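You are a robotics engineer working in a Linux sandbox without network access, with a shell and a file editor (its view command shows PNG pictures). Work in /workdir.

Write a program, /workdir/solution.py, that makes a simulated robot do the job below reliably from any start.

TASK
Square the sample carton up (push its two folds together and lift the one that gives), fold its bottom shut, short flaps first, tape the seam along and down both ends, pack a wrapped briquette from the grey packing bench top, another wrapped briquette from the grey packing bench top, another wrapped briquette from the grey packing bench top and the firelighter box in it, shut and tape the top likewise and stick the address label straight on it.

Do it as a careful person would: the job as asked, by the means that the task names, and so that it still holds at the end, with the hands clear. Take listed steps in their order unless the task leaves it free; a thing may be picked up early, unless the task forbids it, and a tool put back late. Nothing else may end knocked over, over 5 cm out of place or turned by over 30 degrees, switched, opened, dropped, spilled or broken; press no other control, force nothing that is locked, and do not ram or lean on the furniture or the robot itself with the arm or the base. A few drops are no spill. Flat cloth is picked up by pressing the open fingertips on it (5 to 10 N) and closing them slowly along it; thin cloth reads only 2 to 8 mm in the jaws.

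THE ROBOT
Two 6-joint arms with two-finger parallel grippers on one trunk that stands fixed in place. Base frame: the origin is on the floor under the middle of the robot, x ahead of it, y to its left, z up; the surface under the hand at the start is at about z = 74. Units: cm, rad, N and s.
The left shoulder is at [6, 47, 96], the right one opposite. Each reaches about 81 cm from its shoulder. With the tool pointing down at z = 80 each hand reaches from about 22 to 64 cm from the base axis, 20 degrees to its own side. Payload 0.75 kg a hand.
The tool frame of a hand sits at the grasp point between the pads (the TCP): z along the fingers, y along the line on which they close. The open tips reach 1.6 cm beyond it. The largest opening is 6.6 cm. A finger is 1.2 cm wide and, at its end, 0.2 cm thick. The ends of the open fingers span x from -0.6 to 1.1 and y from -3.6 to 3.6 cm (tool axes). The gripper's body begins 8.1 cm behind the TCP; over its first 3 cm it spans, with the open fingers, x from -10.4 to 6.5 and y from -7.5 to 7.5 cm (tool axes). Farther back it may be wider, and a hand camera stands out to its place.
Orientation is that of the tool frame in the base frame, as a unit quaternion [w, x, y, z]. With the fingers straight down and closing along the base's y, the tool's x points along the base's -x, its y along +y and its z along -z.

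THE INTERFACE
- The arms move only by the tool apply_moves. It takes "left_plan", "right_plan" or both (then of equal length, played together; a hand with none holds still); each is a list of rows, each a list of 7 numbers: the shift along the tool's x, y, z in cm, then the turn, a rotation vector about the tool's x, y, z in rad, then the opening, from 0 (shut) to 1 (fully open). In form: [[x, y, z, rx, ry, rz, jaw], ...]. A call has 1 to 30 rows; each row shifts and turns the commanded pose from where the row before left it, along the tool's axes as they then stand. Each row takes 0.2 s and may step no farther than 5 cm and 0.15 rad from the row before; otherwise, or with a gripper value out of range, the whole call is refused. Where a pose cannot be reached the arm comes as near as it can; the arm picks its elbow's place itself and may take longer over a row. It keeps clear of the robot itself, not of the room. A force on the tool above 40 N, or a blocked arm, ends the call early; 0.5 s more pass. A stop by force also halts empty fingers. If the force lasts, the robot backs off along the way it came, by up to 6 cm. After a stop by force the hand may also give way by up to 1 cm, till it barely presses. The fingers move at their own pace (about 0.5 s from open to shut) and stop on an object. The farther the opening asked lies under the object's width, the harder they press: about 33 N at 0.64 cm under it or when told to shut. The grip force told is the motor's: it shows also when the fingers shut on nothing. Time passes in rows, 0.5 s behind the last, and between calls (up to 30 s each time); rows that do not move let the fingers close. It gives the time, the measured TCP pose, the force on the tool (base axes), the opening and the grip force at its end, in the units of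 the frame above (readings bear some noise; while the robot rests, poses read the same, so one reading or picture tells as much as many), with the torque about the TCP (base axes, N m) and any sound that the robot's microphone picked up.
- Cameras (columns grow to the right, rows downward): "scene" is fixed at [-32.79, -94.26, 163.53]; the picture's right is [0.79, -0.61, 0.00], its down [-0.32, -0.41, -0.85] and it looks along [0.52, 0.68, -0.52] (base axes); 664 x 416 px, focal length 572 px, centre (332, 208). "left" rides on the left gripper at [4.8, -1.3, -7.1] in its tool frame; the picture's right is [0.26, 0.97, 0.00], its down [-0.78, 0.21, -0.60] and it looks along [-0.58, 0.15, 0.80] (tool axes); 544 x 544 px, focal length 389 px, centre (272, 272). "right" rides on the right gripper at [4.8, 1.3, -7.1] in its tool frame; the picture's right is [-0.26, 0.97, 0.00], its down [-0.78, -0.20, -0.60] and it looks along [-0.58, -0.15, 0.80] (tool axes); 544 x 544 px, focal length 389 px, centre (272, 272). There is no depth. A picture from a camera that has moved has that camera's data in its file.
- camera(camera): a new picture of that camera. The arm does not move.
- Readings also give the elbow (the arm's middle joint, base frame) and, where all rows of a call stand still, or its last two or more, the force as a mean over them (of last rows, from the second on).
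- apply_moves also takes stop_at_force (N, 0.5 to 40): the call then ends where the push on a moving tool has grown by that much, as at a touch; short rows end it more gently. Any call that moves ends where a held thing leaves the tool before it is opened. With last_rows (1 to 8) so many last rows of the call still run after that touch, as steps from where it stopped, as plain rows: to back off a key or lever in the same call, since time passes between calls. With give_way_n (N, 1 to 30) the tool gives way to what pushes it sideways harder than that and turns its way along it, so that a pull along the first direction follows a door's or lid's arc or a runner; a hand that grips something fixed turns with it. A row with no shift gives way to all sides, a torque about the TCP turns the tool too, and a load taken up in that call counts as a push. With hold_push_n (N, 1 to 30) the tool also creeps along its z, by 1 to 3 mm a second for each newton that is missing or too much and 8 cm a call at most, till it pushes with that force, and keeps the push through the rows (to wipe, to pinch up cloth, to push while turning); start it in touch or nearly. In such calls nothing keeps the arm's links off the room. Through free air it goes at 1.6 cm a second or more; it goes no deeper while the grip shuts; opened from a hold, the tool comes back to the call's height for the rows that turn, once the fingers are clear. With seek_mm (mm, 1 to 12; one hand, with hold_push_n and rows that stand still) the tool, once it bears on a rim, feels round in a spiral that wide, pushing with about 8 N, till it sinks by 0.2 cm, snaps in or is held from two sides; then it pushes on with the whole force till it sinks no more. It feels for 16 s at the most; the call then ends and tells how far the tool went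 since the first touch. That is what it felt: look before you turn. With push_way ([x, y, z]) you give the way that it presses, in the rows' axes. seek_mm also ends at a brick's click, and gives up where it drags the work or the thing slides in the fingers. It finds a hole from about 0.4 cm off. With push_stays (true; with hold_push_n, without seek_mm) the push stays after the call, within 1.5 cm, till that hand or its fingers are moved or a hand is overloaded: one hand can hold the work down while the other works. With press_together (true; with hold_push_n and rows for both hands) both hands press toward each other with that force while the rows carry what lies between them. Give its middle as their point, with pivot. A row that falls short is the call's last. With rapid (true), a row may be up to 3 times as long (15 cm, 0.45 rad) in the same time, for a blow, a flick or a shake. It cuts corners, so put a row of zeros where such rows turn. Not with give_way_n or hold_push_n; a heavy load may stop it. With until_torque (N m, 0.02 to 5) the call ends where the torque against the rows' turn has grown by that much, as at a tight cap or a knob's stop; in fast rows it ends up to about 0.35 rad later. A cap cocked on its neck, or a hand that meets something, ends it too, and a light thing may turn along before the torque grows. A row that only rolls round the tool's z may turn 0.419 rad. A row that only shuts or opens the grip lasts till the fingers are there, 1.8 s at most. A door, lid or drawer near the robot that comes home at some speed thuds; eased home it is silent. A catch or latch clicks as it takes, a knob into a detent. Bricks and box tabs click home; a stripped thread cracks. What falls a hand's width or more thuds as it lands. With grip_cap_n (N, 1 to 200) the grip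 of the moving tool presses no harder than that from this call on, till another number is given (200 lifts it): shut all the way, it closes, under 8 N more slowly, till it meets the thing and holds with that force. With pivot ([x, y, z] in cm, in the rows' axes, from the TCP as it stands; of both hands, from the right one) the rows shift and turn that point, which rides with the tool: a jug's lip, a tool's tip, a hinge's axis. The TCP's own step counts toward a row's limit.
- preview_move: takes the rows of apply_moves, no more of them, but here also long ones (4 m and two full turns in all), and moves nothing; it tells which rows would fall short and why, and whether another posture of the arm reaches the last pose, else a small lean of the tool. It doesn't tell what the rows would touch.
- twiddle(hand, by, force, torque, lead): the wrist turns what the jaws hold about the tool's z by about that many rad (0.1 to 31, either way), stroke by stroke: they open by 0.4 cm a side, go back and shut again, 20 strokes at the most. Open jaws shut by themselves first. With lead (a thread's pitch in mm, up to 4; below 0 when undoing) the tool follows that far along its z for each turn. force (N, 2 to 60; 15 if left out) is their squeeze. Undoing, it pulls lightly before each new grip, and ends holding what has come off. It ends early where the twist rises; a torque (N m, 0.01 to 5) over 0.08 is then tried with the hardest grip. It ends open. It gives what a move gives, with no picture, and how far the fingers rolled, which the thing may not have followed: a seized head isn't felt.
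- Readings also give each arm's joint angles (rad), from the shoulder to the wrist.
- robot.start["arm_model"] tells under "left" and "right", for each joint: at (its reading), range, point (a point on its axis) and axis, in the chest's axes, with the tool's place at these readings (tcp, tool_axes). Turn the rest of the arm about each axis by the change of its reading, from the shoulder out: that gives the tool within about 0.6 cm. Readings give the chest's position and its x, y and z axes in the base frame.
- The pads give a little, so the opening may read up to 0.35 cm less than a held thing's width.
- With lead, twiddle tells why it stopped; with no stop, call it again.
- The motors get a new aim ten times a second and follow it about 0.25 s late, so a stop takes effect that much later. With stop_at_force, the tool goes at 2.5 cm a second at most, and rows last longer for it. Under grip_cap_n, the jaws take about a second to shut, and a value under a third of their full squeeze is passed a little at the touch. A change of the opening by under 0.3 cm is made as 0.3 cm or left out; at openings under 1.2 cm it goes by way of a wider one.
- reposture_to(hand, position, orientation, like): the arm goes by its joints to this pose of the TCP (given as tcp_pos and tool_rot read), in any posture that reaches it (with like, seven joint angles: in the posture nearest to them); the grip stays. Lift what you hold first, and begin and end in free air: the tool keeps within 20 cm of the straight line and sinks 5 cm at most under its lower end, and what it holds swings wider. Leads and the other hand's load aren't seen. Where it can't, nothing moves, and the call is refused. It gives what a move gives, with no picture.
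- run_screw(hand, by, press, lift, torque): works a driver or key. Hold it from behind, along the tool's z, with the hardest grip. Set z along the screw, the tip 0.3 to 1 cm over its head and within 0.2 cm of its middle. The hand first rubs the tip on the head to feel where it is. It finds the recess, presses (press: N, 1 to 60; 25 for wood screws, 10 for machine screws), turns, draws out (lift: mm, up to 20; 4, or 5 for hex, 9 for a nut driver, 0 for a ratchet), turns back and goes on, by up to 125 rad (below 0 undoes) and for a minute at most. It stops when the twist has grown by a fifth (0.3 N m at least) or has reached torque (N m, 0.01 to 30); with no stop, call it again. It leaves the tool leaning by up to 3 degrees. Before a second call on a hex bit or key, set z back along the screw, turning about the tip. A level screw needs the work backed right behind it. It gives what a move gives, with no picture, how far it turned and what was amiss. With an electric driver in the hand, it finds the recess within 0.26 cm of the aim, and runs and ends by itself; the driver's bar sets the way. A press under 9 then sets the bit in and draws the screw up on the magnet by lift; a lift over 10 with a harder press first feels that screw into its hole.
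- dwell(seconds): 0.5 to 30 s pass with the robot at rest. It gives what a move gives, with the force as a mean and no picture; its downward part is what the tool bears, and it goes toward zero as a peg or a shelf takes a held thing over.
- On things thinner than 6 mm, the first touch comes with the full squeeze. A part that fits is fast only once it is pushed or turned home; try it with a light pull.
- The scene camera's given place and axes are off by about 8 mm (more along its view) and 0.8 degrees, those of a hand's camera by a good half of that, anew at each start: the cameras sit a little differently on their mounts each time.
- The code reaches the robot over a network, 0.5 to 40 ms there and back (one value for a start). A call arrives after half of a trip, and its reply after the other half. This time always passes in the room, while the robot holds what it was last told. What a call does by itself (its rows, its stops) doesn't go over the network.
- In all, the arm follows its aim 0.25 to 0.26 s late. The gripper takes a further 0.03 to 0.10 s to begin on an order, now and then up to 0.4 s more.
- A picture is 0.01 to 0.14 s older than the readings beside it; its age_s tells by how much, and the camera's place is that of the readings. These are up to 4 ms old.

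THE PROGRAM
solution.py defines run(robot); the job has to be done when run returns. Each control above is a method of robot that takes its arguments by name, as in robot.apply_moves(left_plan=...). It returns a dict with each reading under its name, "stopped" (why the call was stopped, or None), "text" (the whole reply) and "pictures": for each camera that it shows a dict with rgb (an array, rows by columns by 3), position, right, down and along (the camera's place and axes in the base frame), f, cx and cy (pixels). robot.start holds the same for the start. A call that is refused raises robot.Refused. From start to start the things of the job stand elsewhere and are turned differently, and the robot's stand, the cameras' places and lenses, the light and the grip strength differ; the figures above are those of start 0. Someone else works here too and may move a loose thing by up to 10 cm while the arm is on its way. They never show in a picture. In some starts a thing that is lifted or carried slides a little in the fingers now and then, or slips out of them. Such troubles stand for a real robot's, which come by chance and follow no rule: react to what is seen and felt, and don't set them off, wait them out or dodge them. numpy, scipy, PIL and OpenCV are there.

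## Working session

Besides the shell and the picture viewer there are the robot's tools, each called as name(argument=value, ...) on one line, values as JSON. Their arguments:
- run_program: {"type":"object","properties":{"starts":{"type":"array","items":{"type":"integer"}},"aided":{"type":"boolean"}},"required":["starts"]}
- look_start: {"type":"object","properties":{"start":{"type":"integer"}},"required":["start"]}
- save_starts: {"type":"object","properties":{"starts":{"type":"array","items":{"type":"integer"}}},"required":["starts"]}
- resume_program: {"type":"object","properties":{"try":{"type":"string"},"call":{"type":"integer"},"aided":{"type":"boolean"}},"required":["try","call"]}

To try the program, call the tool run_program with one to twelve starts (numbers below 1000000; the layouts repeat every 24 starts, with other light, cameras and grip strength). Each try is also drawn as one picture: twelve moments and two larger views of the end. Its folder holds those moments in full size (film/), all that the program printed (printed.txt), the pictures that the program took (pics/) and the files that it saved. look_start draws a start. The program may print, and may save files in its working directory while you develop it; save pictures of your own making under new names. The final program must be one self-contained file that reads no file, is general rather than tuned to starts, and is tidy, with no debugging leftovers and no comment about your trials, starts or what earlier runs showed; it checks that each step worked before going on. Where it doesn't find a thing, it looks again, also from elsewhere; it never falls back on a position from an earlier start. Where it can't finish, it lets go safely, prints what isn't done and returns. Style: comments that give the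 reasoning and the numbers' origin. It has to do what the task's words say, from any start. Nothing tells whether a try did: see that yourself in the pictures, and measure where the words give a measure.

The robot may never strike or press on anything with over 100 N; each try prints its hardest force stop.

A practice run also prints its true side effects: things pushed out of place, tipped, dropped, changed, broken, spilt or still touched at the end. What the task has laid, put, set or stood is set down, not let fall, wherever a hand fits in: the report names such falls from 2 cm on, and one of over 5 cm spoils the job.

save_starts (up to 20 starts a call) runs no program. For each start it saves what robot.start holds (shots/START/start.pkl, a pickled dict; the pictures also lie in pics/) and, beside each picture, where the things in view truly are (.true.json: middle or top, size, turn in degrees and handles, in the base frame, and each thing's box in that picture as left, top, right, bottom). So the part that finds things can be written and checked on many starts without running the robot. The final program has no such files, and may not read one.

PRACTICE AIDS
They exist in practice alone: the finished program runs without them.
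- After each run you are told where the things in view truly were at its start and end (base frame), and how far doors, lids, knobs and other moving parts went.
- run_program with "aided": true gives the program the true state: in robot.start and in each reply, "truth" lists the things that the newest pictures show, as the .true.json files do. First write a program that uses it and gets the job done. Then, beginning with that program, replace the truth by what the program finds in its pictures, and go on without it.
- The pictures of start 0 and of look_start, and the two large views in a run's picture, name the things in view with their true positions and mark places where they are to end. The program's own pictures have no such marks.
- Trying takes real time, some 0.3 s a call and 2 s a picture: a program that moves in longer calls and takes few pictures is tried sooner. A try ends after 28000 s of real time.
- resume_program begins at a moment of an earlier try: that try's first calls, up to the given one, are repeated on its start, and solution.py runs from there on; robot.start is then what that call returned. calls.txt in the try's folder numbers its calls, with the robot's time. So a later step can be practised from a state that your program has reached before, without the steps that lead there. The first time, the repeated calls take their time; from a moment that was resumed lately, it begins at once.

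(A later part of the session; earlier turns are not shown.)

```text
The carton is packed, taped and labelled.

start 198: the program ran to its end; ended at 853 s after 398 calls; force stops 0; side effects: none; picture: runs/104_start198/film.png
truly, at the start (base frame, cm): wrapped briquette middle [26.7, -7.5, 75.9], turned -23.0 degrees; sample carton inside top [24.1, 17.2, 81.8], turned -53.0 degrees; wrapped briquette middle [34.6, -29.3, 75.9], turned 175.0 degrees; wrapped briquette middle [26.5, -17.8, 75.9], turned 23.0 degrees; firelighter box middle [37.8, -38.4, 75.5], turned 110.0 degrees; address label middle [46.8, -18.2, 81.5], turned -103.0 degrees; sample carton back wall middle [36.6, 7.8, 75.1], turned to 178.0 degrees (shut 90.0, open 0.0); sample carton back bottom flap middle [29.5, 2.6, 75.1], turned to 0.0 degrees (shut 90.0, open 0.0); sample carton right wall middle [38.7, 5.0, 74.4], turned to 2.0 degrees (shut 90.0, open 0.0); sample carton back top flap middle [43.8, 13.1, 75.1], turned to 0.0 degrees (shut 90.0, open 0.0); sample carton right bottom flap middle [31.9, 0.0, 74.4], turned to -0.0 degrees (shut 90.0, open 0.0); sample carton left wall middle [25.6, 22.7, 74.8], turned to 2.0 degrees (shut 90.0, open 0.0); sample carton front bottom flap middle [20.5, 14.6, 74.2], turned to 0.0 degrees (shut 90.0, open 0.0); sample carton front top flap middle [34.8, 25.2, 74.2], turned to 0.0 degrees (shut 90.0, open 0.0); sample carton left bottom flap middle [18.8, 17.6, 74.8], turned to 0.0 degrees (shut 90.0, open 0.0); sample carton left top flap middle [32.4, 27.8, 74.8], turned to 0.0 degrees (shut 90.0, open 0.0)
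truly, at the end (base frame, cm): sample carton middle [31.7, 19.2, 74.2], turned -106.0 degrees; wrapped briquette middle [24.9, -33.8, 75.9], turned -60.0 degrees; wrapped briquette middle [34.6, -29.3, 75.9], turned 175.0 degrees; wrapped briquette middle [26.5, -17.8, 75.9], turned 23.0 degrees; firelighter box middle [37.8, -38.4, 75.5], turned 110.0 degrees; address label middle [46.8, -18.2, 81.5], turned -103.0 degrees; sample carton back wall middle [31.5, 18.6, 89.5], turned to 92.6 degrees (shut 90.0, open 0.0); sample carton left wall middle [34.8, 29.7, 81.9], turned to 87.4 degrees (shut 90.0, open 0.0); sample carton left bottom flap middle [29.6, 27.2, 81.7], turned to 95.8 degrees (shut 90.0, open 0.0); sample carton back bottom flap middle [26.7, 20.0, 85.7], turned to 90.4 degrees (shut 90.0, open 0.0); sample carton back top flap middle [40.1, 16.1, 89.5], turned to 1.2 degrees (shut 90.0, open 0.0); sample carton left top flap middle [42.9, 27.2, 81.9], turned to 1.4 degrees (shut 90.0, open 0.0); red tape gun middle [42.2, 45.4, 76.9], turned 21.0 degrees; sample carton front bottom flap middle [26.9, 20.6, 78.0], turned to 90.3 degrees (shut 90.0, open 0.0); label feeder middle [49.4, -18.8, 77.7], turned -103.0 degrees; grate middle [39.0, -63.2, 74.8], turned 0.0 degrees
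truly, parts that move: sample carton back wall turns from 90 (shut) to 0 (open) degrees: 178 at the start, 45 to 178 on the way, 92.6 at the end; sample carton back bottom flap turns from 90 (shut) to 0 (open) degrees: 0 at the start, -1.5 to 90.5 on the way, 90.4 at the end; sample carton right wall turns from 90 (shut) to 0 (open) degrees: 2 at the start, 2 to 135 on the way, 87.4 at the end; sample carton back top flap turns from 90 (shut) to 0 (open) degrees: 0 at the start, -2.1 to 3.5 on the way, 1.2 at the end; sample carton right bottom flap turns from 90 (shut) to 0 (open) degrees: -0 at the start, -0 to 172 on the way, 95.7 at the end; sample carton left wall turns from 90 (shut) to 0 (open) degrees: 2 at the start, 2 to 135 on the way, 87.4 at the end; sample carton front bottom flap turns from 90 (shut) to 0 (open) degrees: 0 at the start, -1.5 to 90.5 on the way, 90.3 at the end; sample carton front top flap turns from 90 (shut) to 0 (open) degrees: 0 at the start, -0.2 to 1.4 on the way, 1.2 at the end
Trying to turn the carton over and open its top: the carton is not to be made out.
Trying to turn the carton over and open its top: the carton is not to be made out.
Trying to turn the carton over and open its top: the carton is not to be made out.
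Trying to turn the carton over and open its top: the carton is not to be made out.
Trying to turn the carton over and open its top: the carton is not to be made out.
Not done: turn the carton over and open its top; pack the first briquette; pack the second briquette; pack the third briquette; pack the firelighter box; fold the top's short flaps; fold the top's long flaps; tack the top shut; tape the top; stick the label on; have it straight.

start 199: the program ran to its end; ended at 1809 s after 781 calls; force stops 0; side effects: none; picture: runs/104_start199/film.png
truly, at the start (base frame, cm): sample carton middle [52.0, 40.1, 74.2], turned -73.0 degrees; wrapped briquette middle [33.7, 16.0, 75.9], turned -38.0 degrees; sample carton inside top [47.8, 38.8, 81.8], turned -73.0 degrees; wrapped briquette middle [34.0, 6.7, 75.9], turned 5.0 degrees; wrapped briquette middle [41.8, -4.4, 75.9], turned -4.0 degrees; firelighter box middle [40.1, -15.7, 75.5], turned 70.0 degrees; address label middle [55.2, 7.3, 81.5], turned -76.0 degrees; ash pan middle [49.8, -48.0, 75.8], turned -90.0 degrees; stove frame middle [60.3, -66.0, 81.5], turned -90.0 degrees; sample carton left bottom flap middle [42.9, 41.0, 74.8], turned to 0.0 degrees (shut 90.0, open 0.0); sample carton front bottom flap middle [43.5, 37.5, 74.2], turned to 0.0 degrees (shut 90.0, open 0.0); grate middle [49.0, -33.2, 74.8], turned 0.0 degrees; sample carton left wall middle [51.0, 43.4, 74.8], turned to 2.0 degrees (shut 90.0, open 0.0); sample carton back bottom flap middle [47.8, 23.2, 75.1], turned to 0.0 degrees (shut 90.0, open 0.0); narrow clay tile middle [61.9, -35.5, 79.0], turned -90.0 degrees; sample carton back wall middle [56.3, 25.7, 75.1], turned to 178.0 degrees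 (shut 90.0, open 0.0)
truly, at the end (base frame, cm): address label middle [30.4, 22.7, 84.5], turned -20.0 degrees; sample carton back top flap middle [29.6, 23.7, 84.3], turned to 90.0 degrees (shut 90.0, open 0.0); sample carton front top flap middle [36.9, 21.1, 84.3], turned to 90.2 degrees (shut 90.0, open 0.0); sample carton back wall middle [26.0, 24.9, 79.2], turned to 90.0 degrees (shut 90.0, open 0.0); sample carton right top flap middle [30.8, 15.4, 83.9], turned to 89.9 degrees (shut 90.0, open 0.0); grate middle [49.0, -33.2, 74.8], turned 0.0 degrees; ash pan middle [49.8, -48.0, 75.8], turned -90.0 degrees; sample carton right wall middle [29.6, 11.8, 79.2], turned to 90.0 degrees (shut 90.0, open 0.0); narrow clay tile middle [61.9, -35.5, 79.0], turned -90.0 degrees
truly, parts that move: sample carton left bottom flap turns from 90 (shut) to 0 (open) degrees: 0 at the start, 0 to 172 on the way, 89.7 at the end; sample carton front bottom flap turns from 90 (shut) to 0 (open) degrees: 0 at the start, -1.1 to 90.7 on the way, 90 at the end; sample carton left wall turns from 90 (shut) to 0 (open) degrees: 2 at the start, 2 to 135 on the way, 90 at the end; sample carton back bottom flap turns from 90 (shut) to 0 (open) degrees: 0 at the start, -0.7 to 90.7 on the way, 90 at the end; sample carton back wall turns from 90 (shut) to 0 (open) degrees: 178 at the start, 45 to 178 on the way, 90 at the end; sample carton left top flap turns from 90 (shut) to 0 (open) degrees: 0 at the start, 0 to 135.7 on the way, 89.9 at the end; sample carton front top flap turns from 90 (shut) to 0 (open) degrees: 0 at the start, -78.2 to 90.3 on the way, 90.2 at the end; sample carton right bottom flap turns from 90 (shut) to 0 (open) degrees: -0 at the start, -0 to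 172 on the way, 89.7 at the end
Trying to fold the bottom's long flaps: a long flap has not folded.
The carton is packed, taped and labelled.

start 200: the program ran to its end; ended at 1779 s after 767 calls; force stops 0; side effects: none; picture: runs/104_start200/film.png
truly, at the start (base frame, cm): sample carton middle [42.7, 26.5, 74.2], turned -90.0 degrees; wrapped briquette middle [27.1, -3.6, 75.9], turned -11.0 degrees; sample carton inside top [38.2, 26.5, 81.8], turned -90.0 degrees; wrapped briquette middle [32.7, -31.5, 75.9], turned -8.0 degrees; wrapped briquette middle [30.0, -14.3, 75.9], turned 30.0 degrees; firelighter box middle [38.2, -23.3, 75.5], turned 3.0 degrees; address label middle [42.7, -9.0, 81.5], turned -108.0 degrees; label feeder middle [45.1, -9.8, 77.7], turned -108.0 degrees; sample carton back bottom flap middle [33.9, 11.5, 75.1], turned to 0.0 degrees (shut 90.0, open 0.0); sample carton right bottom flap middle [34.3, 7.9, 74.4], turned to -0.0 degrees (shut 90.0, open 0.0); sample carton back wall middle [42.7, 11.5, 75.1], turned to 178.0 degrees (shut 90.0, open 0.0); sample carton right wall middle [42.8, 7.9, 74.4], turned to 2.0 degrees (shut 90.0, open 0.0); sample carton front bottom flap middle [33.8, 26.4, 74.2], turned to 0.0 degrees (shut 90.0, open 0.0); sample carton left bottom flap middle [34.2, 30.0, 74.8], turned to 0.0 degrees (shut 90.0, open 0.0); sample carton left wall middle [42.7, 30.0, 74.8], turned to 2.0 degrees (shut 90.0, open 0.0); sample carton back top flap middle [51.6, 11.5, 75.1], turned to 0.0 degrees (shut 90.0, open 0.0)
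truly, at the end (base frame, cm): address label middle [32.7, 21.5, 84.5], turned -24.0 degrees; sample carton back top flap middle [31.9, 22.2, 84.3], turned to 90.0 degrees (shut 90.0, open 0.0); sample carton front top flap middle [39.0, 19.2, 84.3], turned to 90.2 degrees (shut 90.0, open 0.0); sample carton back wall middle [28.4, 23.8, 79.2], turned to 90.5 degrees (shut 90.0, open 0.0); red tape gun middle [36.9, 50.7, 76.9], turned 19.0 degrees; sample carton right top flap middle [32.4, 14.0, 83.9], turned to 89.9 degrees (shut 90.0, open 0.0); grate middle [39.0, -53.2, 74.8], turned 0.0 degrees; narrow clay tile middle [51.9, -55.5, 79.0], turned -90.0 degrees; narrow clay tile middle [55.3, -55.5, 79.0], turned -90.0 degrees; sample carton right wall middle [30.9, 10.5, 79.2], turned to 89.5 degrees (shut 90.0, open 0.0); wide clay tile middle [58.7, -55.5, 79.0], turned -90.0 degrees
truly, parts that move: sample carton back bottom flap turns from 90 (shut) to 0 (open) degrees: 0 at the start, -1.5 to 90.5 on the way, 90 at the end; sample carton right bottom flap turns from 90 (shut) to 0 (open) degrees: -0 at the start, -0 to 172 on the way, 89.7 at the end; sample carton back wall turns from 90 (shut) to 0 (open) degrees: 178 at the start, 45 to 178 on the way, 90.5 at the end; sample carton right wall turns from 90 (shut) to 0 (open) degrees: 2 at the start, 2 to 135 on the way, 89.5 at the end; sample carton front bottom flap turns from 90 (shut) to 0 (open) degrees: 0 at the start, -1.5 to 90.5 on the way, 90 at the end; sample carton left bottom flap turns from 90 (shut) to 0 (open) degrees: 0 at the start, 0 to 172 on the way, 89.7 at the end; sample carton left wall turns from 90 (shut) to 0 (open) degrees: 2 at the start, 2 to 135 on the way, 89.5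 at the end; sample carton back top flap turns from 90 (shut) to 0 (open) degrees: 0 at the start, -2 to 90.3 on the way, 90 at the end
The carton is packed, taped and labelled.

start 201: the program ran to its end; ended at 1808 s after 799 calls; force stops 0; side effects: none; picture: runs/104_start201/film.png
truly, at the start (base frame, cm): wrapped briquette middle [28.2, -12.6, 75.9], turned 0.0 degrees; sample carton inside top [22.6, 30.9, 81.8], turned -71.0 degrees; wrapped briquette middle [28.1, -23.2, 75.9], turned 48.0 degrees; wrapped briquette middle [34.5, 1.2, 75.9], turned -118.0 degrees; firelighter box middle [53.9, -10.3, 75.5], turned 106.0 degrees; address label middle [45.7, 3.8, 81.5], turned -70.0 degrees; sample carton back wall middle [31.7, 18.2, 75.1], turned to 178.0 degrees (shut 90.0, open 0.0); sample carton back top flap middle [40.1, 21.1, 75.1], turned to 0.0 degrees (shut 90.0, open 0.0); sample carton front top flap middle [35.2, 35.3, 74.2], turned to 0.0 degrees (shut 90.0, open 0.0); sample carton left wall middle [25.6, 35.6, 74.8], turned to 2.0 degrees (shut 90.0, open 0.0); sample carton left top flap middle [33.6, 38.4, 74.8], turned to 0.0 degrees (shut 90.0, open 0.0); sample carton right bottom flap middle [24.8, 12.1, 74.4], turned to -0.0 degrees (shut 90.0, open 0.0); label feeder middle [48.2, 4.6, 77.7], turned -70.0 degrees; sample carton right wall middle [32.9, 14.8, 74.4], turned to 2.0 degrees (shut 90.0, open 0.0); sample carton back bottom flap middle [23.3, 15.3, 75.1], turned to 0.0 degrees (shut 90.0, open 0.0)
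truly, at the end (base frame, cm): sample carton middle [41.6, 23.5, 79.2], turned -111.0 degrees; address label middle [43.0, 2.5, 81.3], turned -72.0 degrees; sample carton back top flap middle [30.9, 27.7, 84.3], turned to 89.9 degrees (shut 90.0, open 0.0); sample carton front top flap middle [38.1, 24.9, 84.3], turned to 90.3 degrees (shut 90.0, open 0.0); sample carton back wall middle [27.3, 29.1, 79.2], turned to 90.1 degrees (shut 90.0, open 0.0); sample carton right top flap middle [31.8, 19.4, 83.9], turned to 90.0 degrees (shut 90.0, open 0.0); grate middle [39.0, -43.2, 74.8], turned 0.0 degrees; narrow clay tile middle [51.9, -45.5, 79.0], turned -90.0 degrees; narrow clay tile middle [55.3, -45.5, 79.0], turned -90.0 degrees; sample carton right wall middle [30.4, 15.9, 79.2], turned to 89.9 degrees (shut 90.0, open 0.0); ash pan middle [39.8, -58.0, 75.8], turned -90.0 degrees; wide clay tile middle [58.7, -45.5, 79.0], turned -90.0 degrees; red tape gun middle [35.6, 64.8, 76.9], turned -9.0 degrees; slotted block middle [57.0, -45.5, 75.3], turned -90.0 degrees; wide clay tile middle [62.1, -45.5, 79.0], turned -90.0 degrees
truly, parts that move: sample carton back wall turns from 90 (shut) to 0 (open) degrees: 178 at the start, 45 to 178 on the way, 90.1 at the end; sample carton back top flap turns from 90 (shut) to 0 (open) degrees: 0 at the start, -2 to 90.3 on the way, 89.9 at the end; sample carton front top flap turns from 90 (shut) to 0 (open) degrees: 0 at the start, -76.6 to 90.3 on the way, 90.3 at the end; sample carton left wall turns from 90 (shut) to 0 (open) degrees: 2 at the start, 2 to 135 on the way, 89.9 at the end; sample carton left top flap turns from 90 (shut) to 0 (open) degrees: 0 at the start, 0 to 135.1 on the way, 90 at the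 end; sample carton right bottom flap turns from 90 (shut) to 0 (open) degrees: -0 at the start, -0 to 172 on the way, 89.7 at the end; sample carton right wall turns from 90 (shut) to 0 (open) degrees: 2 at the start, 2 to 135 on the way, 89.9 at the end; sample carton back bottom flap turns from 90 (shut) to 0 (open) degrees: 0 at the start, -1.5 to 90.5 on the way, 90 at the end
Trying to fold the bottom's short flaps: the carton does not stand where it was set.
Trying to stick the label on: the right arm cannot reach along its way.
Trying to stick the label on: the right arm cannot reach along its way.
Trying to stick the label on: the right arm cannot reach along its way.
Trying to stick the label on: the right arm cannot reach along its way.
Trying to stick the label on: the right arm cannot reach along its way.
Not done: stick the label on; have it straight.

start 202: the program ran to its end; ended at 1711 s after 737 calls; force stops 0; side effects: none; picture: runs/104_start202/film.png
truly, at the start (base frame, cm): wrapped briquette middle [27.0, -18.9, 75.9], turned 2.0 degrees; sample carton inside top [30.0, 21.5, 81.8], turned -90.0 degrees; wrapped briquette middle [36.7, -29.3, 75.9], turned 75.0 degrees; wrapped briquette middle [27.0, -11.5, 75.9], turned 0.0 degrees; firelighter box middle [49.4, -29.5, 75.5], turned -29.0 degrees; address label middle [44.5, -14.5, 81.5], turned -90.0 degrees; label feeder middle [47.1, -14.5, 77.7], turned -90.0 degrees; sample carton back bottom flap middle [25.6, 6.5, 75.1], turned to 0.0 degrees (shut 90.0, open 0.0); sample carton back wall middle [34.5, 6.5, 75.1], turned to 178.0 degrees (shut 90.0, open 0.0); sample carton right wall middle [34.5, 3.0, 74.4], turned to 2.0 degrees (shut 90.0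, open 0.0); sample carton front bottom flap middle [25.6, 21.5, 74.2], turned to 0.0 degrees (shut 90.0, open 0.0); sample carton back top flap middle [43.4, 6.5, 75.1], turned to 0.0 degrees (shut 90.0, open 0.0); sample carton right top flap middle [43.0, 3.0, 74.4], turned to -0.0 degrees (shut 90.0, open 0.0); sample carton left bottom flap middle [26.0, 25.0, 74.8], turned to 0.0 degrees (shut 90.0, open 0.0); sample carton left wall middle [34.5, 25.0, 74.8], turned to 2.0 degrees (shut 90.0, open 0.0); sample carton front top flap middle [43.4, 21.5, 74.2], turned to 0.0 degrees (shut 90.0, open 0.0)
truly, at the end (base frame, cm): sample carton middle [43.4, 17.4, 79.2], turned -115.0 degrees; address label middle [34.1, 21.4, 84.5], turned -25.0 degrees; sample carton left top flap middle [39.5, 27.3, 83.9], turned to 89.9 degrees (shut 90.0, open 0.0); sample carton back top flap middle [32.9, 22.2, 84.3], turned to 90.1 degrees (shut 90.0, open 0.0); sample carton left wall middle [41.1, 30.7, 79.2], turned to 89.8 degrees (shut 90.0, open 0.0); sample carton front top flap middle [39.9, 19.0, 84.3], turned to 90.2 degrees (shut 90.0, open 0.0); red tape gun middle [36.1, 46.9, 76.9], turned 10.0 degrees; sample carton back wall middle [29.4, 23.9, 79.2], turned to 90.2 degrees (shut 90.0, open 0.0); sample carton right top flap middle [33.3, 13.9, 83.9], turned to 89.9 degrees (shut 90.0, open 0.0); grate middle [39.0, -58.2, 74.8], turned 0.0 degrees; narrow clay tile middle [51.9, -60.5, 79.0], turned -90.0 degrees; sample carton right wall middle [31.6, 10.5, 79.2], turned to 89.8 degrees (shut 90.0, open 0.0); narrow clay tile middle [55.3, -60.5, 79.0], turned -90.0 degrees; label feeder middle [47.1, -14.5, 77.7], turned -90.0 degrees
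truly, parts that move: sample carton back bottom flap turns from 90 (shut) to 0 (open) degrees: 0 at the start, -0.4 to 90.8 on the way, 90 at the end; sample carton back wall turns from 90 (shut) to 0 (open) degrees: 178 at the start, 45 to 178 on the way, 90.2 at the end; sample carton right wall turns from 90 (shut) to 0 (open) degrees: 2 at the start, 2 to 135 on the way, 89.8 at the end; sample carton front bottom flap turns from 90 (shut) to 0 (open) degrees: 0 at the start, -0.4 to 90.7 on the way, 90 at the end; sample carton back top flap turns from 90 (shut) to 0 (open) degrees: 0 at the start, -2.1 to 90.3 on the way, 90.1 at the end; sample carton right top flap turns from 90 (shut) to 0 (open) degrees: -0 at the start, -0 to 136.4 on the way, 89.9 at the end; sample carton left bottom flap turns from 90 (shut) to 0 (open) degrees: 0 at the start, 0 to 172 on the way, 89.7 at the end; sample carton left wall turns from 90 (shut) to 0 (open) degrees: 2 at the start, 2 to 135 on the way, 89.8 at the end
The carton is packed, taped and labelled.

start 203: the program ran to its end; ended at 1723 s after 737 calls; force stops 0; side effects: none; picture: runs/104_start203/film.png
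truly, at the start (base frame, cm): wrapped briquette middle [27.0, -1.5, 75.9], turned 0.0 degrees; sample carton inside top [30.0, 31.5, 81.8], turned -90.0 degrees; wrapped briquette middle [27.0, -8.9, 75.9], turned 2.0 degrees; wrapped briquette middle [44.6, -26.2, 75.9], turned 3.0 degrees; firelighter box middle [51.6, -16.1, 75.5], turned -2.0 degrees; address label middle [44.5, -4.5, 81.5], turned -90.0 degrees; label feeder middle [47.1, -4.5, 77.7], turned -90.0 degrees; sample carton back wall middle [34.5, 16.5, 75.1], turned to 178.0 degrees (shut 90.0, open 0.0); sample carton right wall middle [34.5, 13.0, 74.4], turned to 2.0 degrees (shut 90.0, open 0.0); sample carton back top flap middle [43.4, 16.5, 75.1], turned to 0.0 degrees (shut 90.0, open 0.0); sample carton right top flap middle [43.0, 13.0, 74.4], turned to -0.0 degrees (shut 90.0, open 0.0); sample carton back bottom flap middle [25.6, 16.5, 75.1], turned to 0.0 degrees (shut 90.0, open 0.0); sample carton left wall middle [34.5, 35.0, 74.8], turned to 2.0 degrees (shut 90.0, open 0.0); sample carton front top flap middle [43.4, 31.5, 74.2], turned to 0.0 degrees (shut 90.0, open 0.0); sample carton left top flap middle [43.0, 35.0, 74.8], turned to 0.0 degrees (shut 90.0, open 0.0); sample carton left bottom flap middle [26.0, 35.0, 74.8], turned to 0.0 degrees (shut 90.0, open 0.0)
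truly, at the end (base frame, cm): address label middle [33.9, 21.8, 84.5], turned -22.0 degrees; sample carton back top flap middle [32.8, 22.3, 84.3], turned to 90.0 degrees (shut 90.0, open 0.0); sample carton left wall middle [40.6, 31.4, 79.2], turned to 88.6 degrees (shut 90.0, open 0.0); sample carton front top flap middle [40.1, 19.7, 84.3], turned to 90.2 degrees (shut 90.0, open 0.0); sample carton back wall middle [29.3, 23.8, 79.2], turned to 91.4 degrees (shut 90.0, open 0.0); sample carton right top flap middle [33.6, 14.2, 83.9], turned to 89.9 degrees (shut 90.0, open 0.0); grate middle [39.0, -48.2, 74.8], turned 0.0 degrees; red tape gun middle [36.2, 56.5, 76.9], turned 6.0 degrees; narrow clay tile middle [51.9, -50.5, 79.0], turned -90.0 degrees; narrow clay tile middle [55.3, -50.5, 79.0], turned -90.0 degrees; wide clay tile middle [58.7, -50.5, 79.0], turned -90.0 degrees; ash pan middle [39.8, -63.0, 75.8], turned -90.0 degrees; sample carton right wall middle [32.2, 10.7, 79.2], turned to 88.6 degrees (shut 90.0, open 0.0); slotted block middle [57.0, -50.5, 75.3], turned -90.0 degrees; wide clay tile middle [62.1, -50.5, 79.0], turned -90.0 degrees
truly, parts that move: sample carton back wall turns from 90 (shut) to 0 (open) degrees: 178 at the start, 45 to 178 on the way, 91.4 at the end; sample carton right wall turns from 90 (shut) to 0 (open) degrees: 2 at the start, 2 to 135 on the way, 88.6 at the end; sample carton back top flap turns from 90 (shut) to 0 (open) degrees: 0 at the start, -1.5 to 90.3 on the way, 90 at the end; sample carton right top flap turns from 90 (shut) to 0 (open) degrees: -0 at the start, -0 to 137.8 on the way, 89.9 at the end; sample carton back bottom flap turns from 90 (shut) to 0 (open) degrees: 0 at the start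, -1.5 to 90.5 on the way, 90 at the end; sample carton left wall turns from 90 (shut) to 0 (open) degrees: 2 at the start, 2 to 135 on the way, 88.6 at the end; sample carton front top flap turns from 90 (shut) to 0 (open) degrees: 0 at the start, -75.7 to 90.3 on the way, 90.2 at the end; sample carton left top flap turns from 90 (shut) to 0 (open) degrees: 0 at the start, 0 to 139.6 on the way, 89.9 at the end
Trying to pack the firelighter box: the firelighter box is not in the hand.
The carton is packed, taped and labelled.
```

```bash
cd /workdir; ls runs/104_start192 runs/104_start192/pics | tail -30; tail -45 runs/104_start192/calls.txt | cut -c1-200
```

```text
392_left.json
392_left.png
396_left.json
396_left.png
399_left.json
399_left.png
402_left.json
402_left.png
405_left.json
405_left.png
409_left.json
409_left.png
413_right.json
413_right.png
416_right.json
416_right.png
419_right.json
419_right.png
422_left.json
422_left.png
426_left.json
426_left.png
429_left.json
429_left.png
433_right.json
433_right.png
436_right.json
436_right.png
439_right.json
439_right.png
348 761.8 s camera
349 765.9 s apply_moves
350 766.9 s dwell
351 766.9 s camera
352 771.4 s apply_moves
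353 772.4 s dwell
354 772.4 s camera
355 774.6 s apply_moves
356 775.6 s dwell
357 775.6 s camera
358 780.1 s apply_moves
359 782.2 s apply_moves
360 783.2 s dwell
361 783.2 s camera
362 785.8 s apply_moves
363 788.7 s apply_moves
364 789.7 s dwell
365 789.7 s camera
366 791.4 s apply_moves
367 792.4 s dwell
368 792.4 s camera
369 794.4 s apply_moves
370 795.4 s dwell
371 795.4 s camera
372 799.2 s apply_moves
373 800.2 s dwell
374 800.2 s camera
375 802.7 s apply_moves
376 803.7 s dwell
377 803.7 s camera
378 805.9 s apply_moves
379 806.9 s dwell
380 806.9 s camera
381 809.4 s apply_moves
382 812.5 s apply_moves
383 813.6 s dwell
384 813.6 s camera
385 815.7 s apply_moves
386 816.7 s dwell
387 816.7 s camera
388 818.6 s apply_moves
389 819.6 s dwell
390 819.6 s camera
391 822.4 s reposture_to
392 823.1 s reposture_to
```

View /workdir/runs/104_start192/film.png

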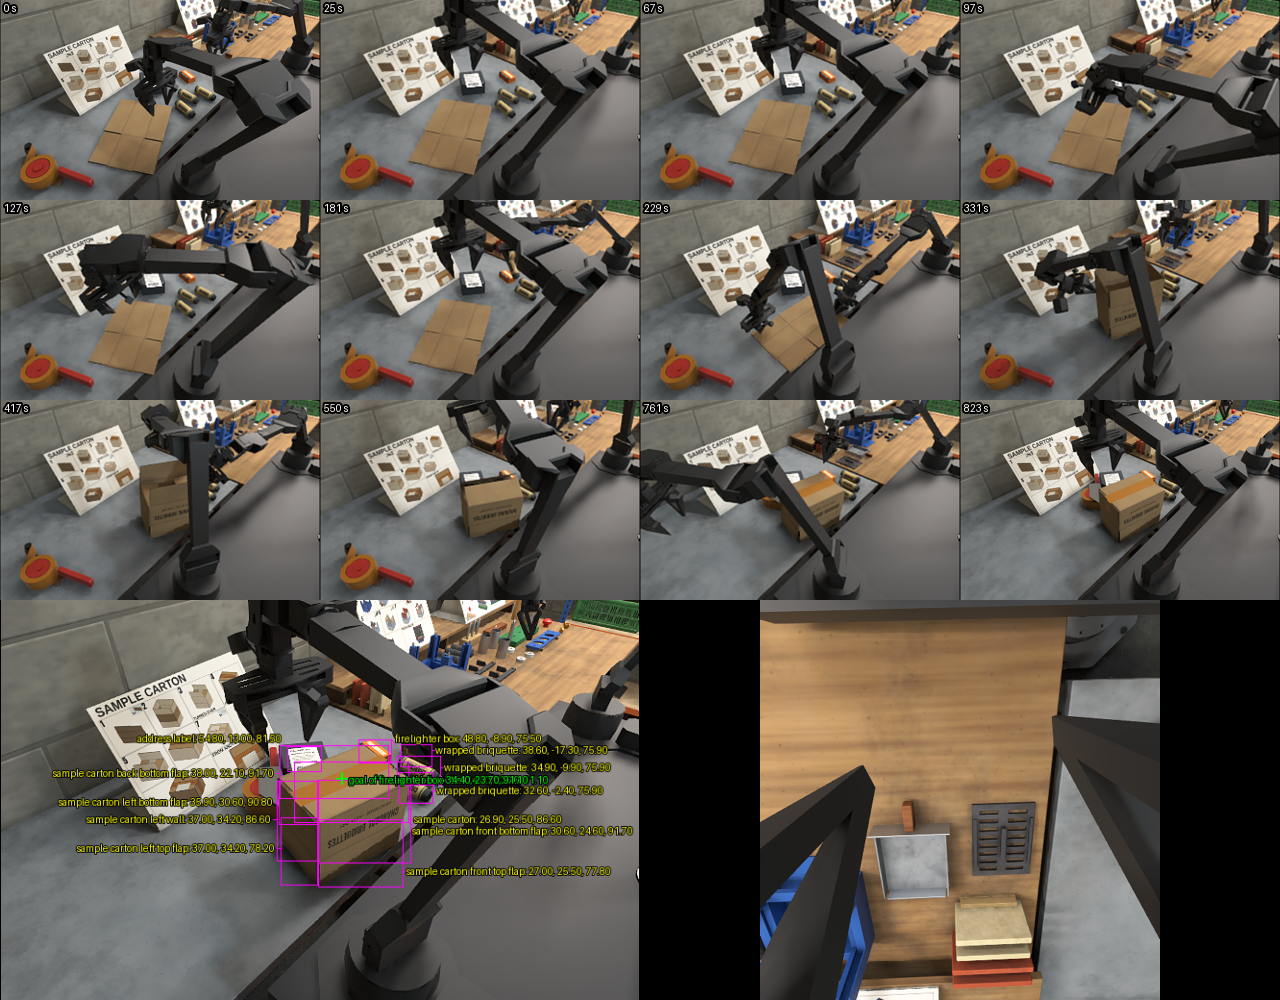

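```bash
cd /workdir; ls runs/104_start192/pics/*.png | tail -20 | xargs -n1 basename | paste -sd' '; sed -n 335,350p runs/104_start192/calls.txt; cat > tmp/sh.py <<'E'
import sys,glob,cv2,numpy as np
# sh.py run:start cols scale names...
r,s=sys.argv[1].split(':');d=glob.glob(f'/workdir/runs/{int(r):03d}_start{s}')[0];c=int(sys.argv[2]);k=float(sys.argv[3])
fs=[]
for a in sys.argv[4:]:
    if '-' in a:
        lo,hi=map(int,a.split('-'));fs+=[f for f in sorted(glob.glob(d+'/pics/*.png')) if lo<=int(f.split('/')[-1].split('_')[0])<=hi]
    else: fs+=glob.glob(d+f'/pics/{int(a):03d}_*.png')
ims=[]
for f in fs:
    im=cv2.resize(cv2.imread(f),(int(544*k),int(544*k)),interpolation=cv2.INTER_AREA);cv2.putText(im,f.split('/')[-1][:-4],(4,14),0,.5,(0,255,255));ims.append(im)
while len(ims)%c: ims.append(0*ims[0])
cv2.imwrite('/workdir/tmp/a.png',np.vstack([np.hstack(ims[i:i+c]) for i in range(0,len(ims),c)]))
E
python3 tmp/sh.py 104:192 4 .6 378-409 422-429
```

```text
324_right.png 346_right.png 349_right.png 355_right.png 389_left.png 392_left.png 396_left.png 399_left.png 402_left.png 405_left.png 409_left.png 413_right.png 416_right.png 419_right.png 422_left.png 426_left.png 429_left.png 433_right.png 436_right.png 439_right.png
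335 741.8 s apply_moves
336 744.4 s apply_moves
337 745.1 s reposture_to
338 745.9 s reposture_to
339 747.6 s apply_moves
340 753.9 s apply_moves
341 754.9 s dwell
342 754.9 s camera
343 756.6 s apply_moves
344 757.6 s dwell
345 757.6 s camera
346 760.8 s apply_moves
347 761.8 s dwell
348 761.8 s camera
349 765.9 s apply_moves
350 766.9 s dwell
```

View /workdir/tmp/a.png

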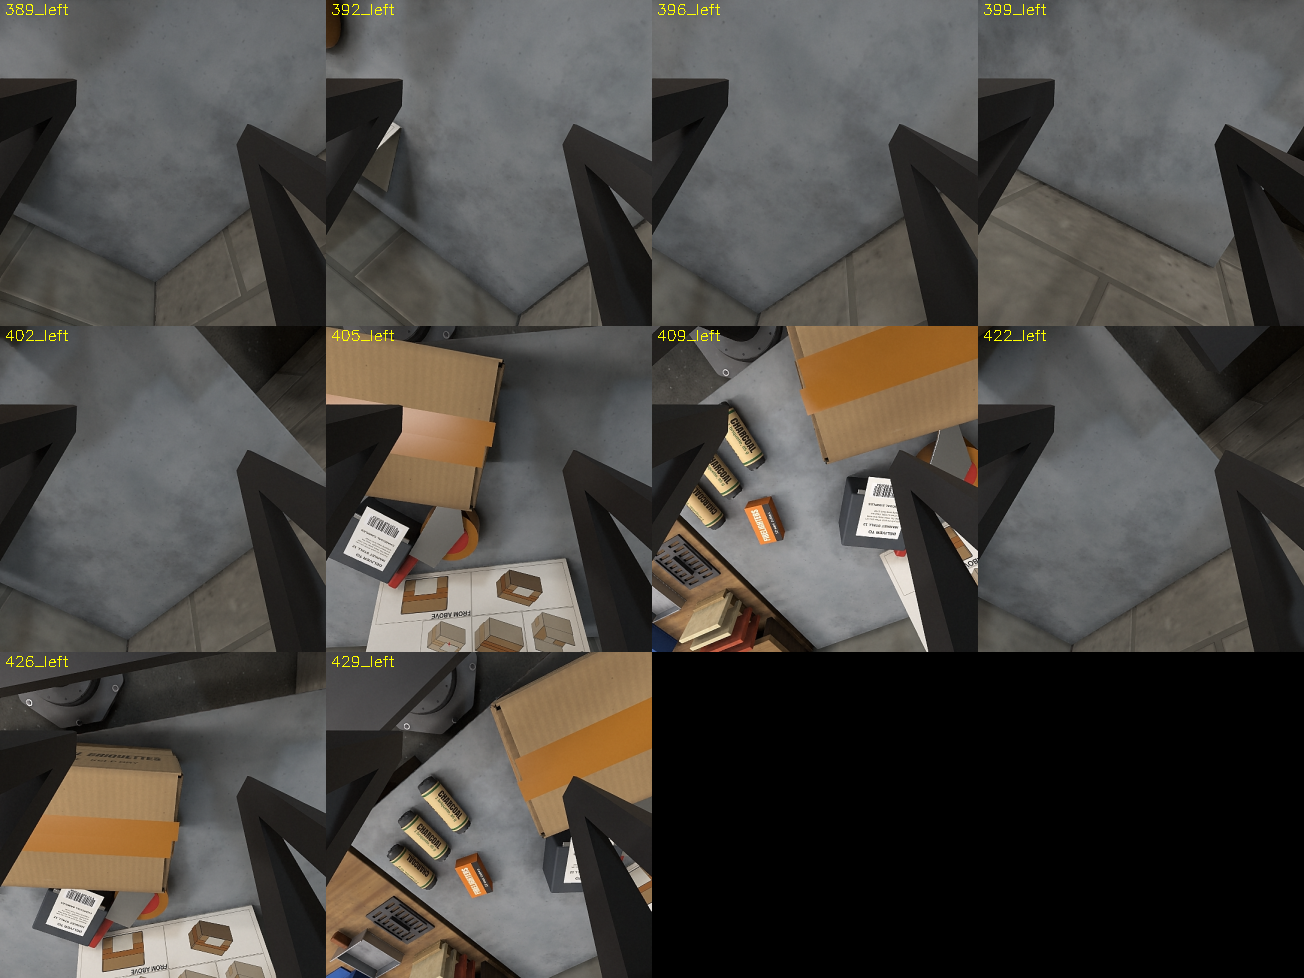

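```bash
cd /workdir; sed -n 322,336p runs/104_start192/calls.txt | paste -sd' '; ls runs/104_start198/pics/*.png | tail -30 | xargs -n1 basename | paste -sd' '; ls runs/104_start198/film; sed -n 300,345p runs/104_start198/calls.txt | paste -sd' '
```

```text
322 710.8 s apply_moves 323 717.3 s apply_moves 324 720.9 s apply_moves 325 721.8 s apply_moves 326 722.9 s apply_moves 327 725.5 s apply_moves 328 726.4 s apply_moves 329 727.3 s apply_moves 330 728.2 s apply_moves 331 729.4 s apply_moves 332 730.3 s apply_moves 333 736.8 s apply_moves 334 738.3 s apply_moves 335 741.8 s apply_moves 336 744.4 s apply_moves
279_right.png 300_right.png 303_right.png 311_right.png 347_left.png 350_right.png 353_left.png 356_right.png 359_left.png 370_right.png 373_left.png 377_right.png 380_left.png 386_right.png 389_left.png 392_right.png 395_left.png 400_right.png 403_left.png 406_right.png 409_left.png 414_right.png 418_left.png 421_right.png 424_left.png 429_right.png 432_left.png 435_right.png 438_left.png 443_left.png
00_0s.png
01_26s.png
02_69s.png
03_94s.png
04_142s.png
05_178s.png
06_261s.png
07_332s.png
08_497s.png
09_615s.png
10_806s.png
11_853s.png
300 692.2 s dwell 301 692.2 s camera 302 694.7 s apply_moves 303 695.7 s dwell 304 695.8 s camera 305 698.3 s apply_moves 306 699.3 s dwell 307 699.3 s camera 308 700.7 s apply_moves 309 701.8 s dwell 310 701.8 s camera 311 702.7 s apply_moves 312 703.7 s dwell 313 703.7 s camera 314 705.0 s reposture_to 315 705.7 s reposture_to 316 713.8 s apply_moves 317 714.7 s apply_moves 318 719.2 s apply_moves 319 726.0 s apply_moves 320 731.7 s apply_moves 321 736.6 s apply_moves 322 737.6 s dwell 323 737.6 s camera 324 740.4 s apply_moves 325 741.4 s dwell 326 741.4 s camera 327 750.3 s apply_moves 328 752.2 s apply_moves 329 753.2 s dwell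 330 753.2 s camera 331 755.4 s apply_moves 332 756.4 s dwell 333 756.4 s camera 334 760.7 s reposture_to 335 761.4 s reposture_to 336 763.3 s apply_moves 337 764.3 s dwell 338 764.3 s camera 339 766.5 s apply_moves 340 767.5 s dwell 341 767.5 s camera 342 771.7 s apply_moves 343 772.7 s dwell 344 772.7 s camera 345 774.9 s apply_moves
```

View /workdir/runs/104_start198/film.png

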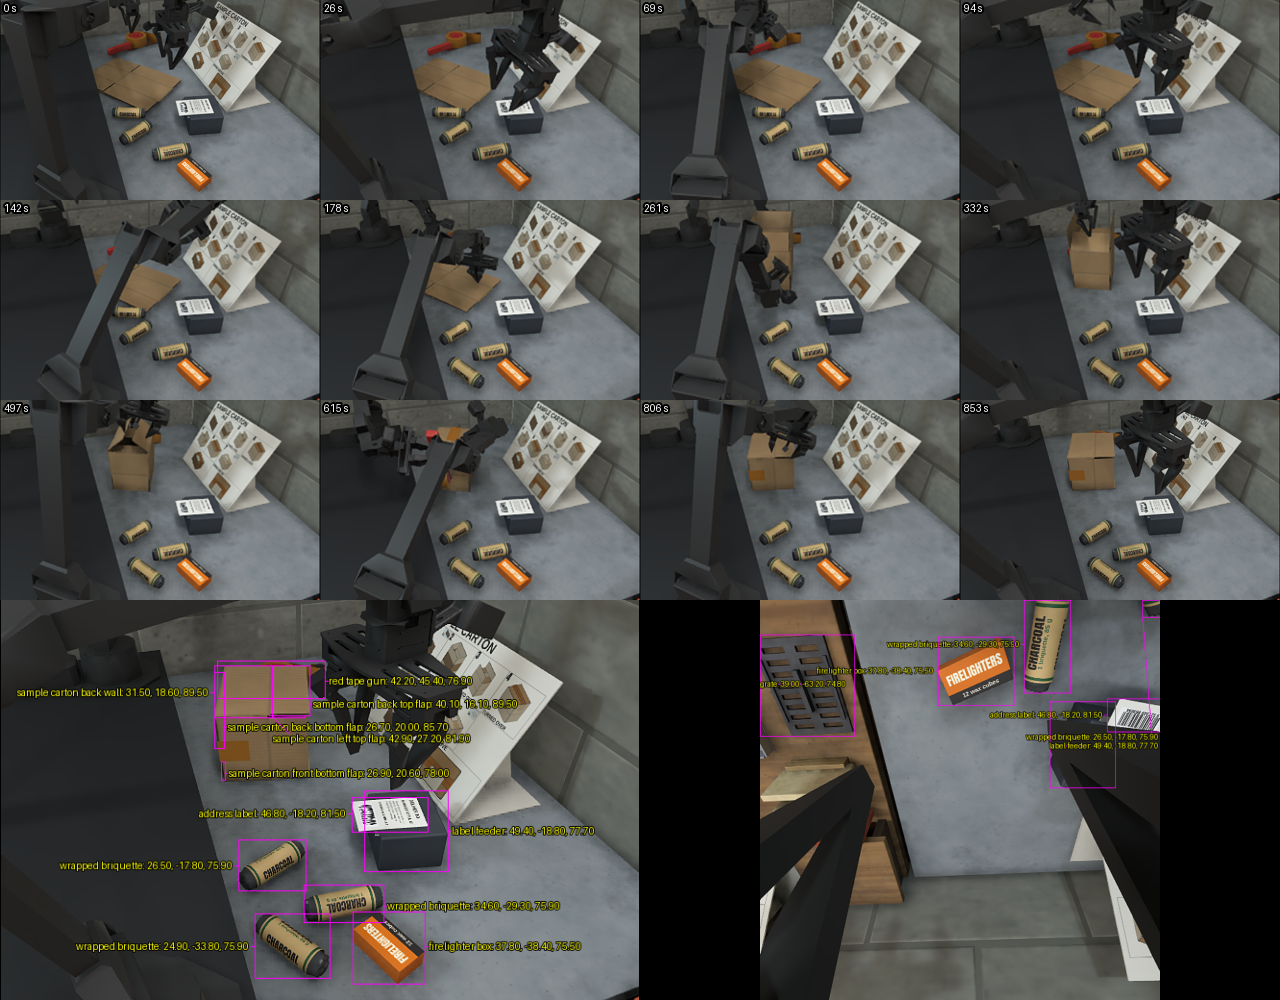

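```bash
cd /workdir; ls runs/104_start201/pics/*.png | tail -22 | xargs -n1 basename | paste -sd' '; tail -75 runs/104_start201/calls.txt | paste -sd' ' | sed 's/apply_moves/am/g;s/reposture_to/rp/g'
```

```text
711_left.png 714_left.png 717_left.png 727_right.png 748_right.png 751_right.png 754_right.png 757_right.png 763_right.png 796_left.png 799_right.png 802_left.png 805_right.png 808_left.png 811_right.png 814_left.png 817_left.png 829_left.png 835_left.png 841_left.png 848_left.png 854_left.png
725 1679.6 s am 726 1686.1 s am 727 1687.5 s am 728 1691.0 s am 729 1697.1 s am 730 1699.2 s am 731 1700.6 s am 732 1701.9 s am 733 1706.5 s am 734 1707.5 s dwell 735 1707.6 s camera 736 1710.2 s am 737 1711.2 s dwell 738 1711.3 s camera 739 1714.8 s am 740 1715.9 s dwell 741 1715.9 s camera 742 1717.4 s am 743 1718.4 s dwell 744 1718.5 s camera 745 1719.5 s am 746 1720.5 s dwell 747 1720.5 s camera 748 1724.5 s am 749 1725.5 s dwell 750 1725.6 s camera 751 1727.5 s am 752 1728.6 s dwell 753 1728.6 s camera 754 1732.1 s am 755 1733.2 s dwell 756 1733.2 s camera 757 1738.8 s am 758 1740.6 s am 759 1742.1 s am 760 1747.3 s am 761 1750.0 s am 762 1756.3 s am 763 1757.0 s rp 764 1757.8 s rp 765 1760.4 s am 766 1761.4 s dwell 767 1761.5 s camera 768 1763.2 s am 769 1764.0 s rp 770 1764.8 s rp 771 1765.7 s am 772 1766.7 s dwell 773 1766.8 s camera 774 1768.2 s am 775 1769.0 s rp 776 1769.7 s rp 777 1770.7 s am 778 1771.7 s dwell 779 1771.8 s camera 780 1773.1 s am 781 1773.9 s rp 782 1774.6 s rp 783 1775.4 s rp 784 1776.4 s am 785 1777.4 s dwell 786 1777.5 s camera 787 1778.8 s am 788 1779.6 s rp 789 1780.4 s rp 790 1783.9 s am 791 1785.0 s dwell 792 1785.0 s camera 793 1786.2 s rp 794 1787.0 s rp 795 1790.2 s am 796 1796.5 s am 797 1799.1 s am 798 1805.9 s am 799 1807.8 s am
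```

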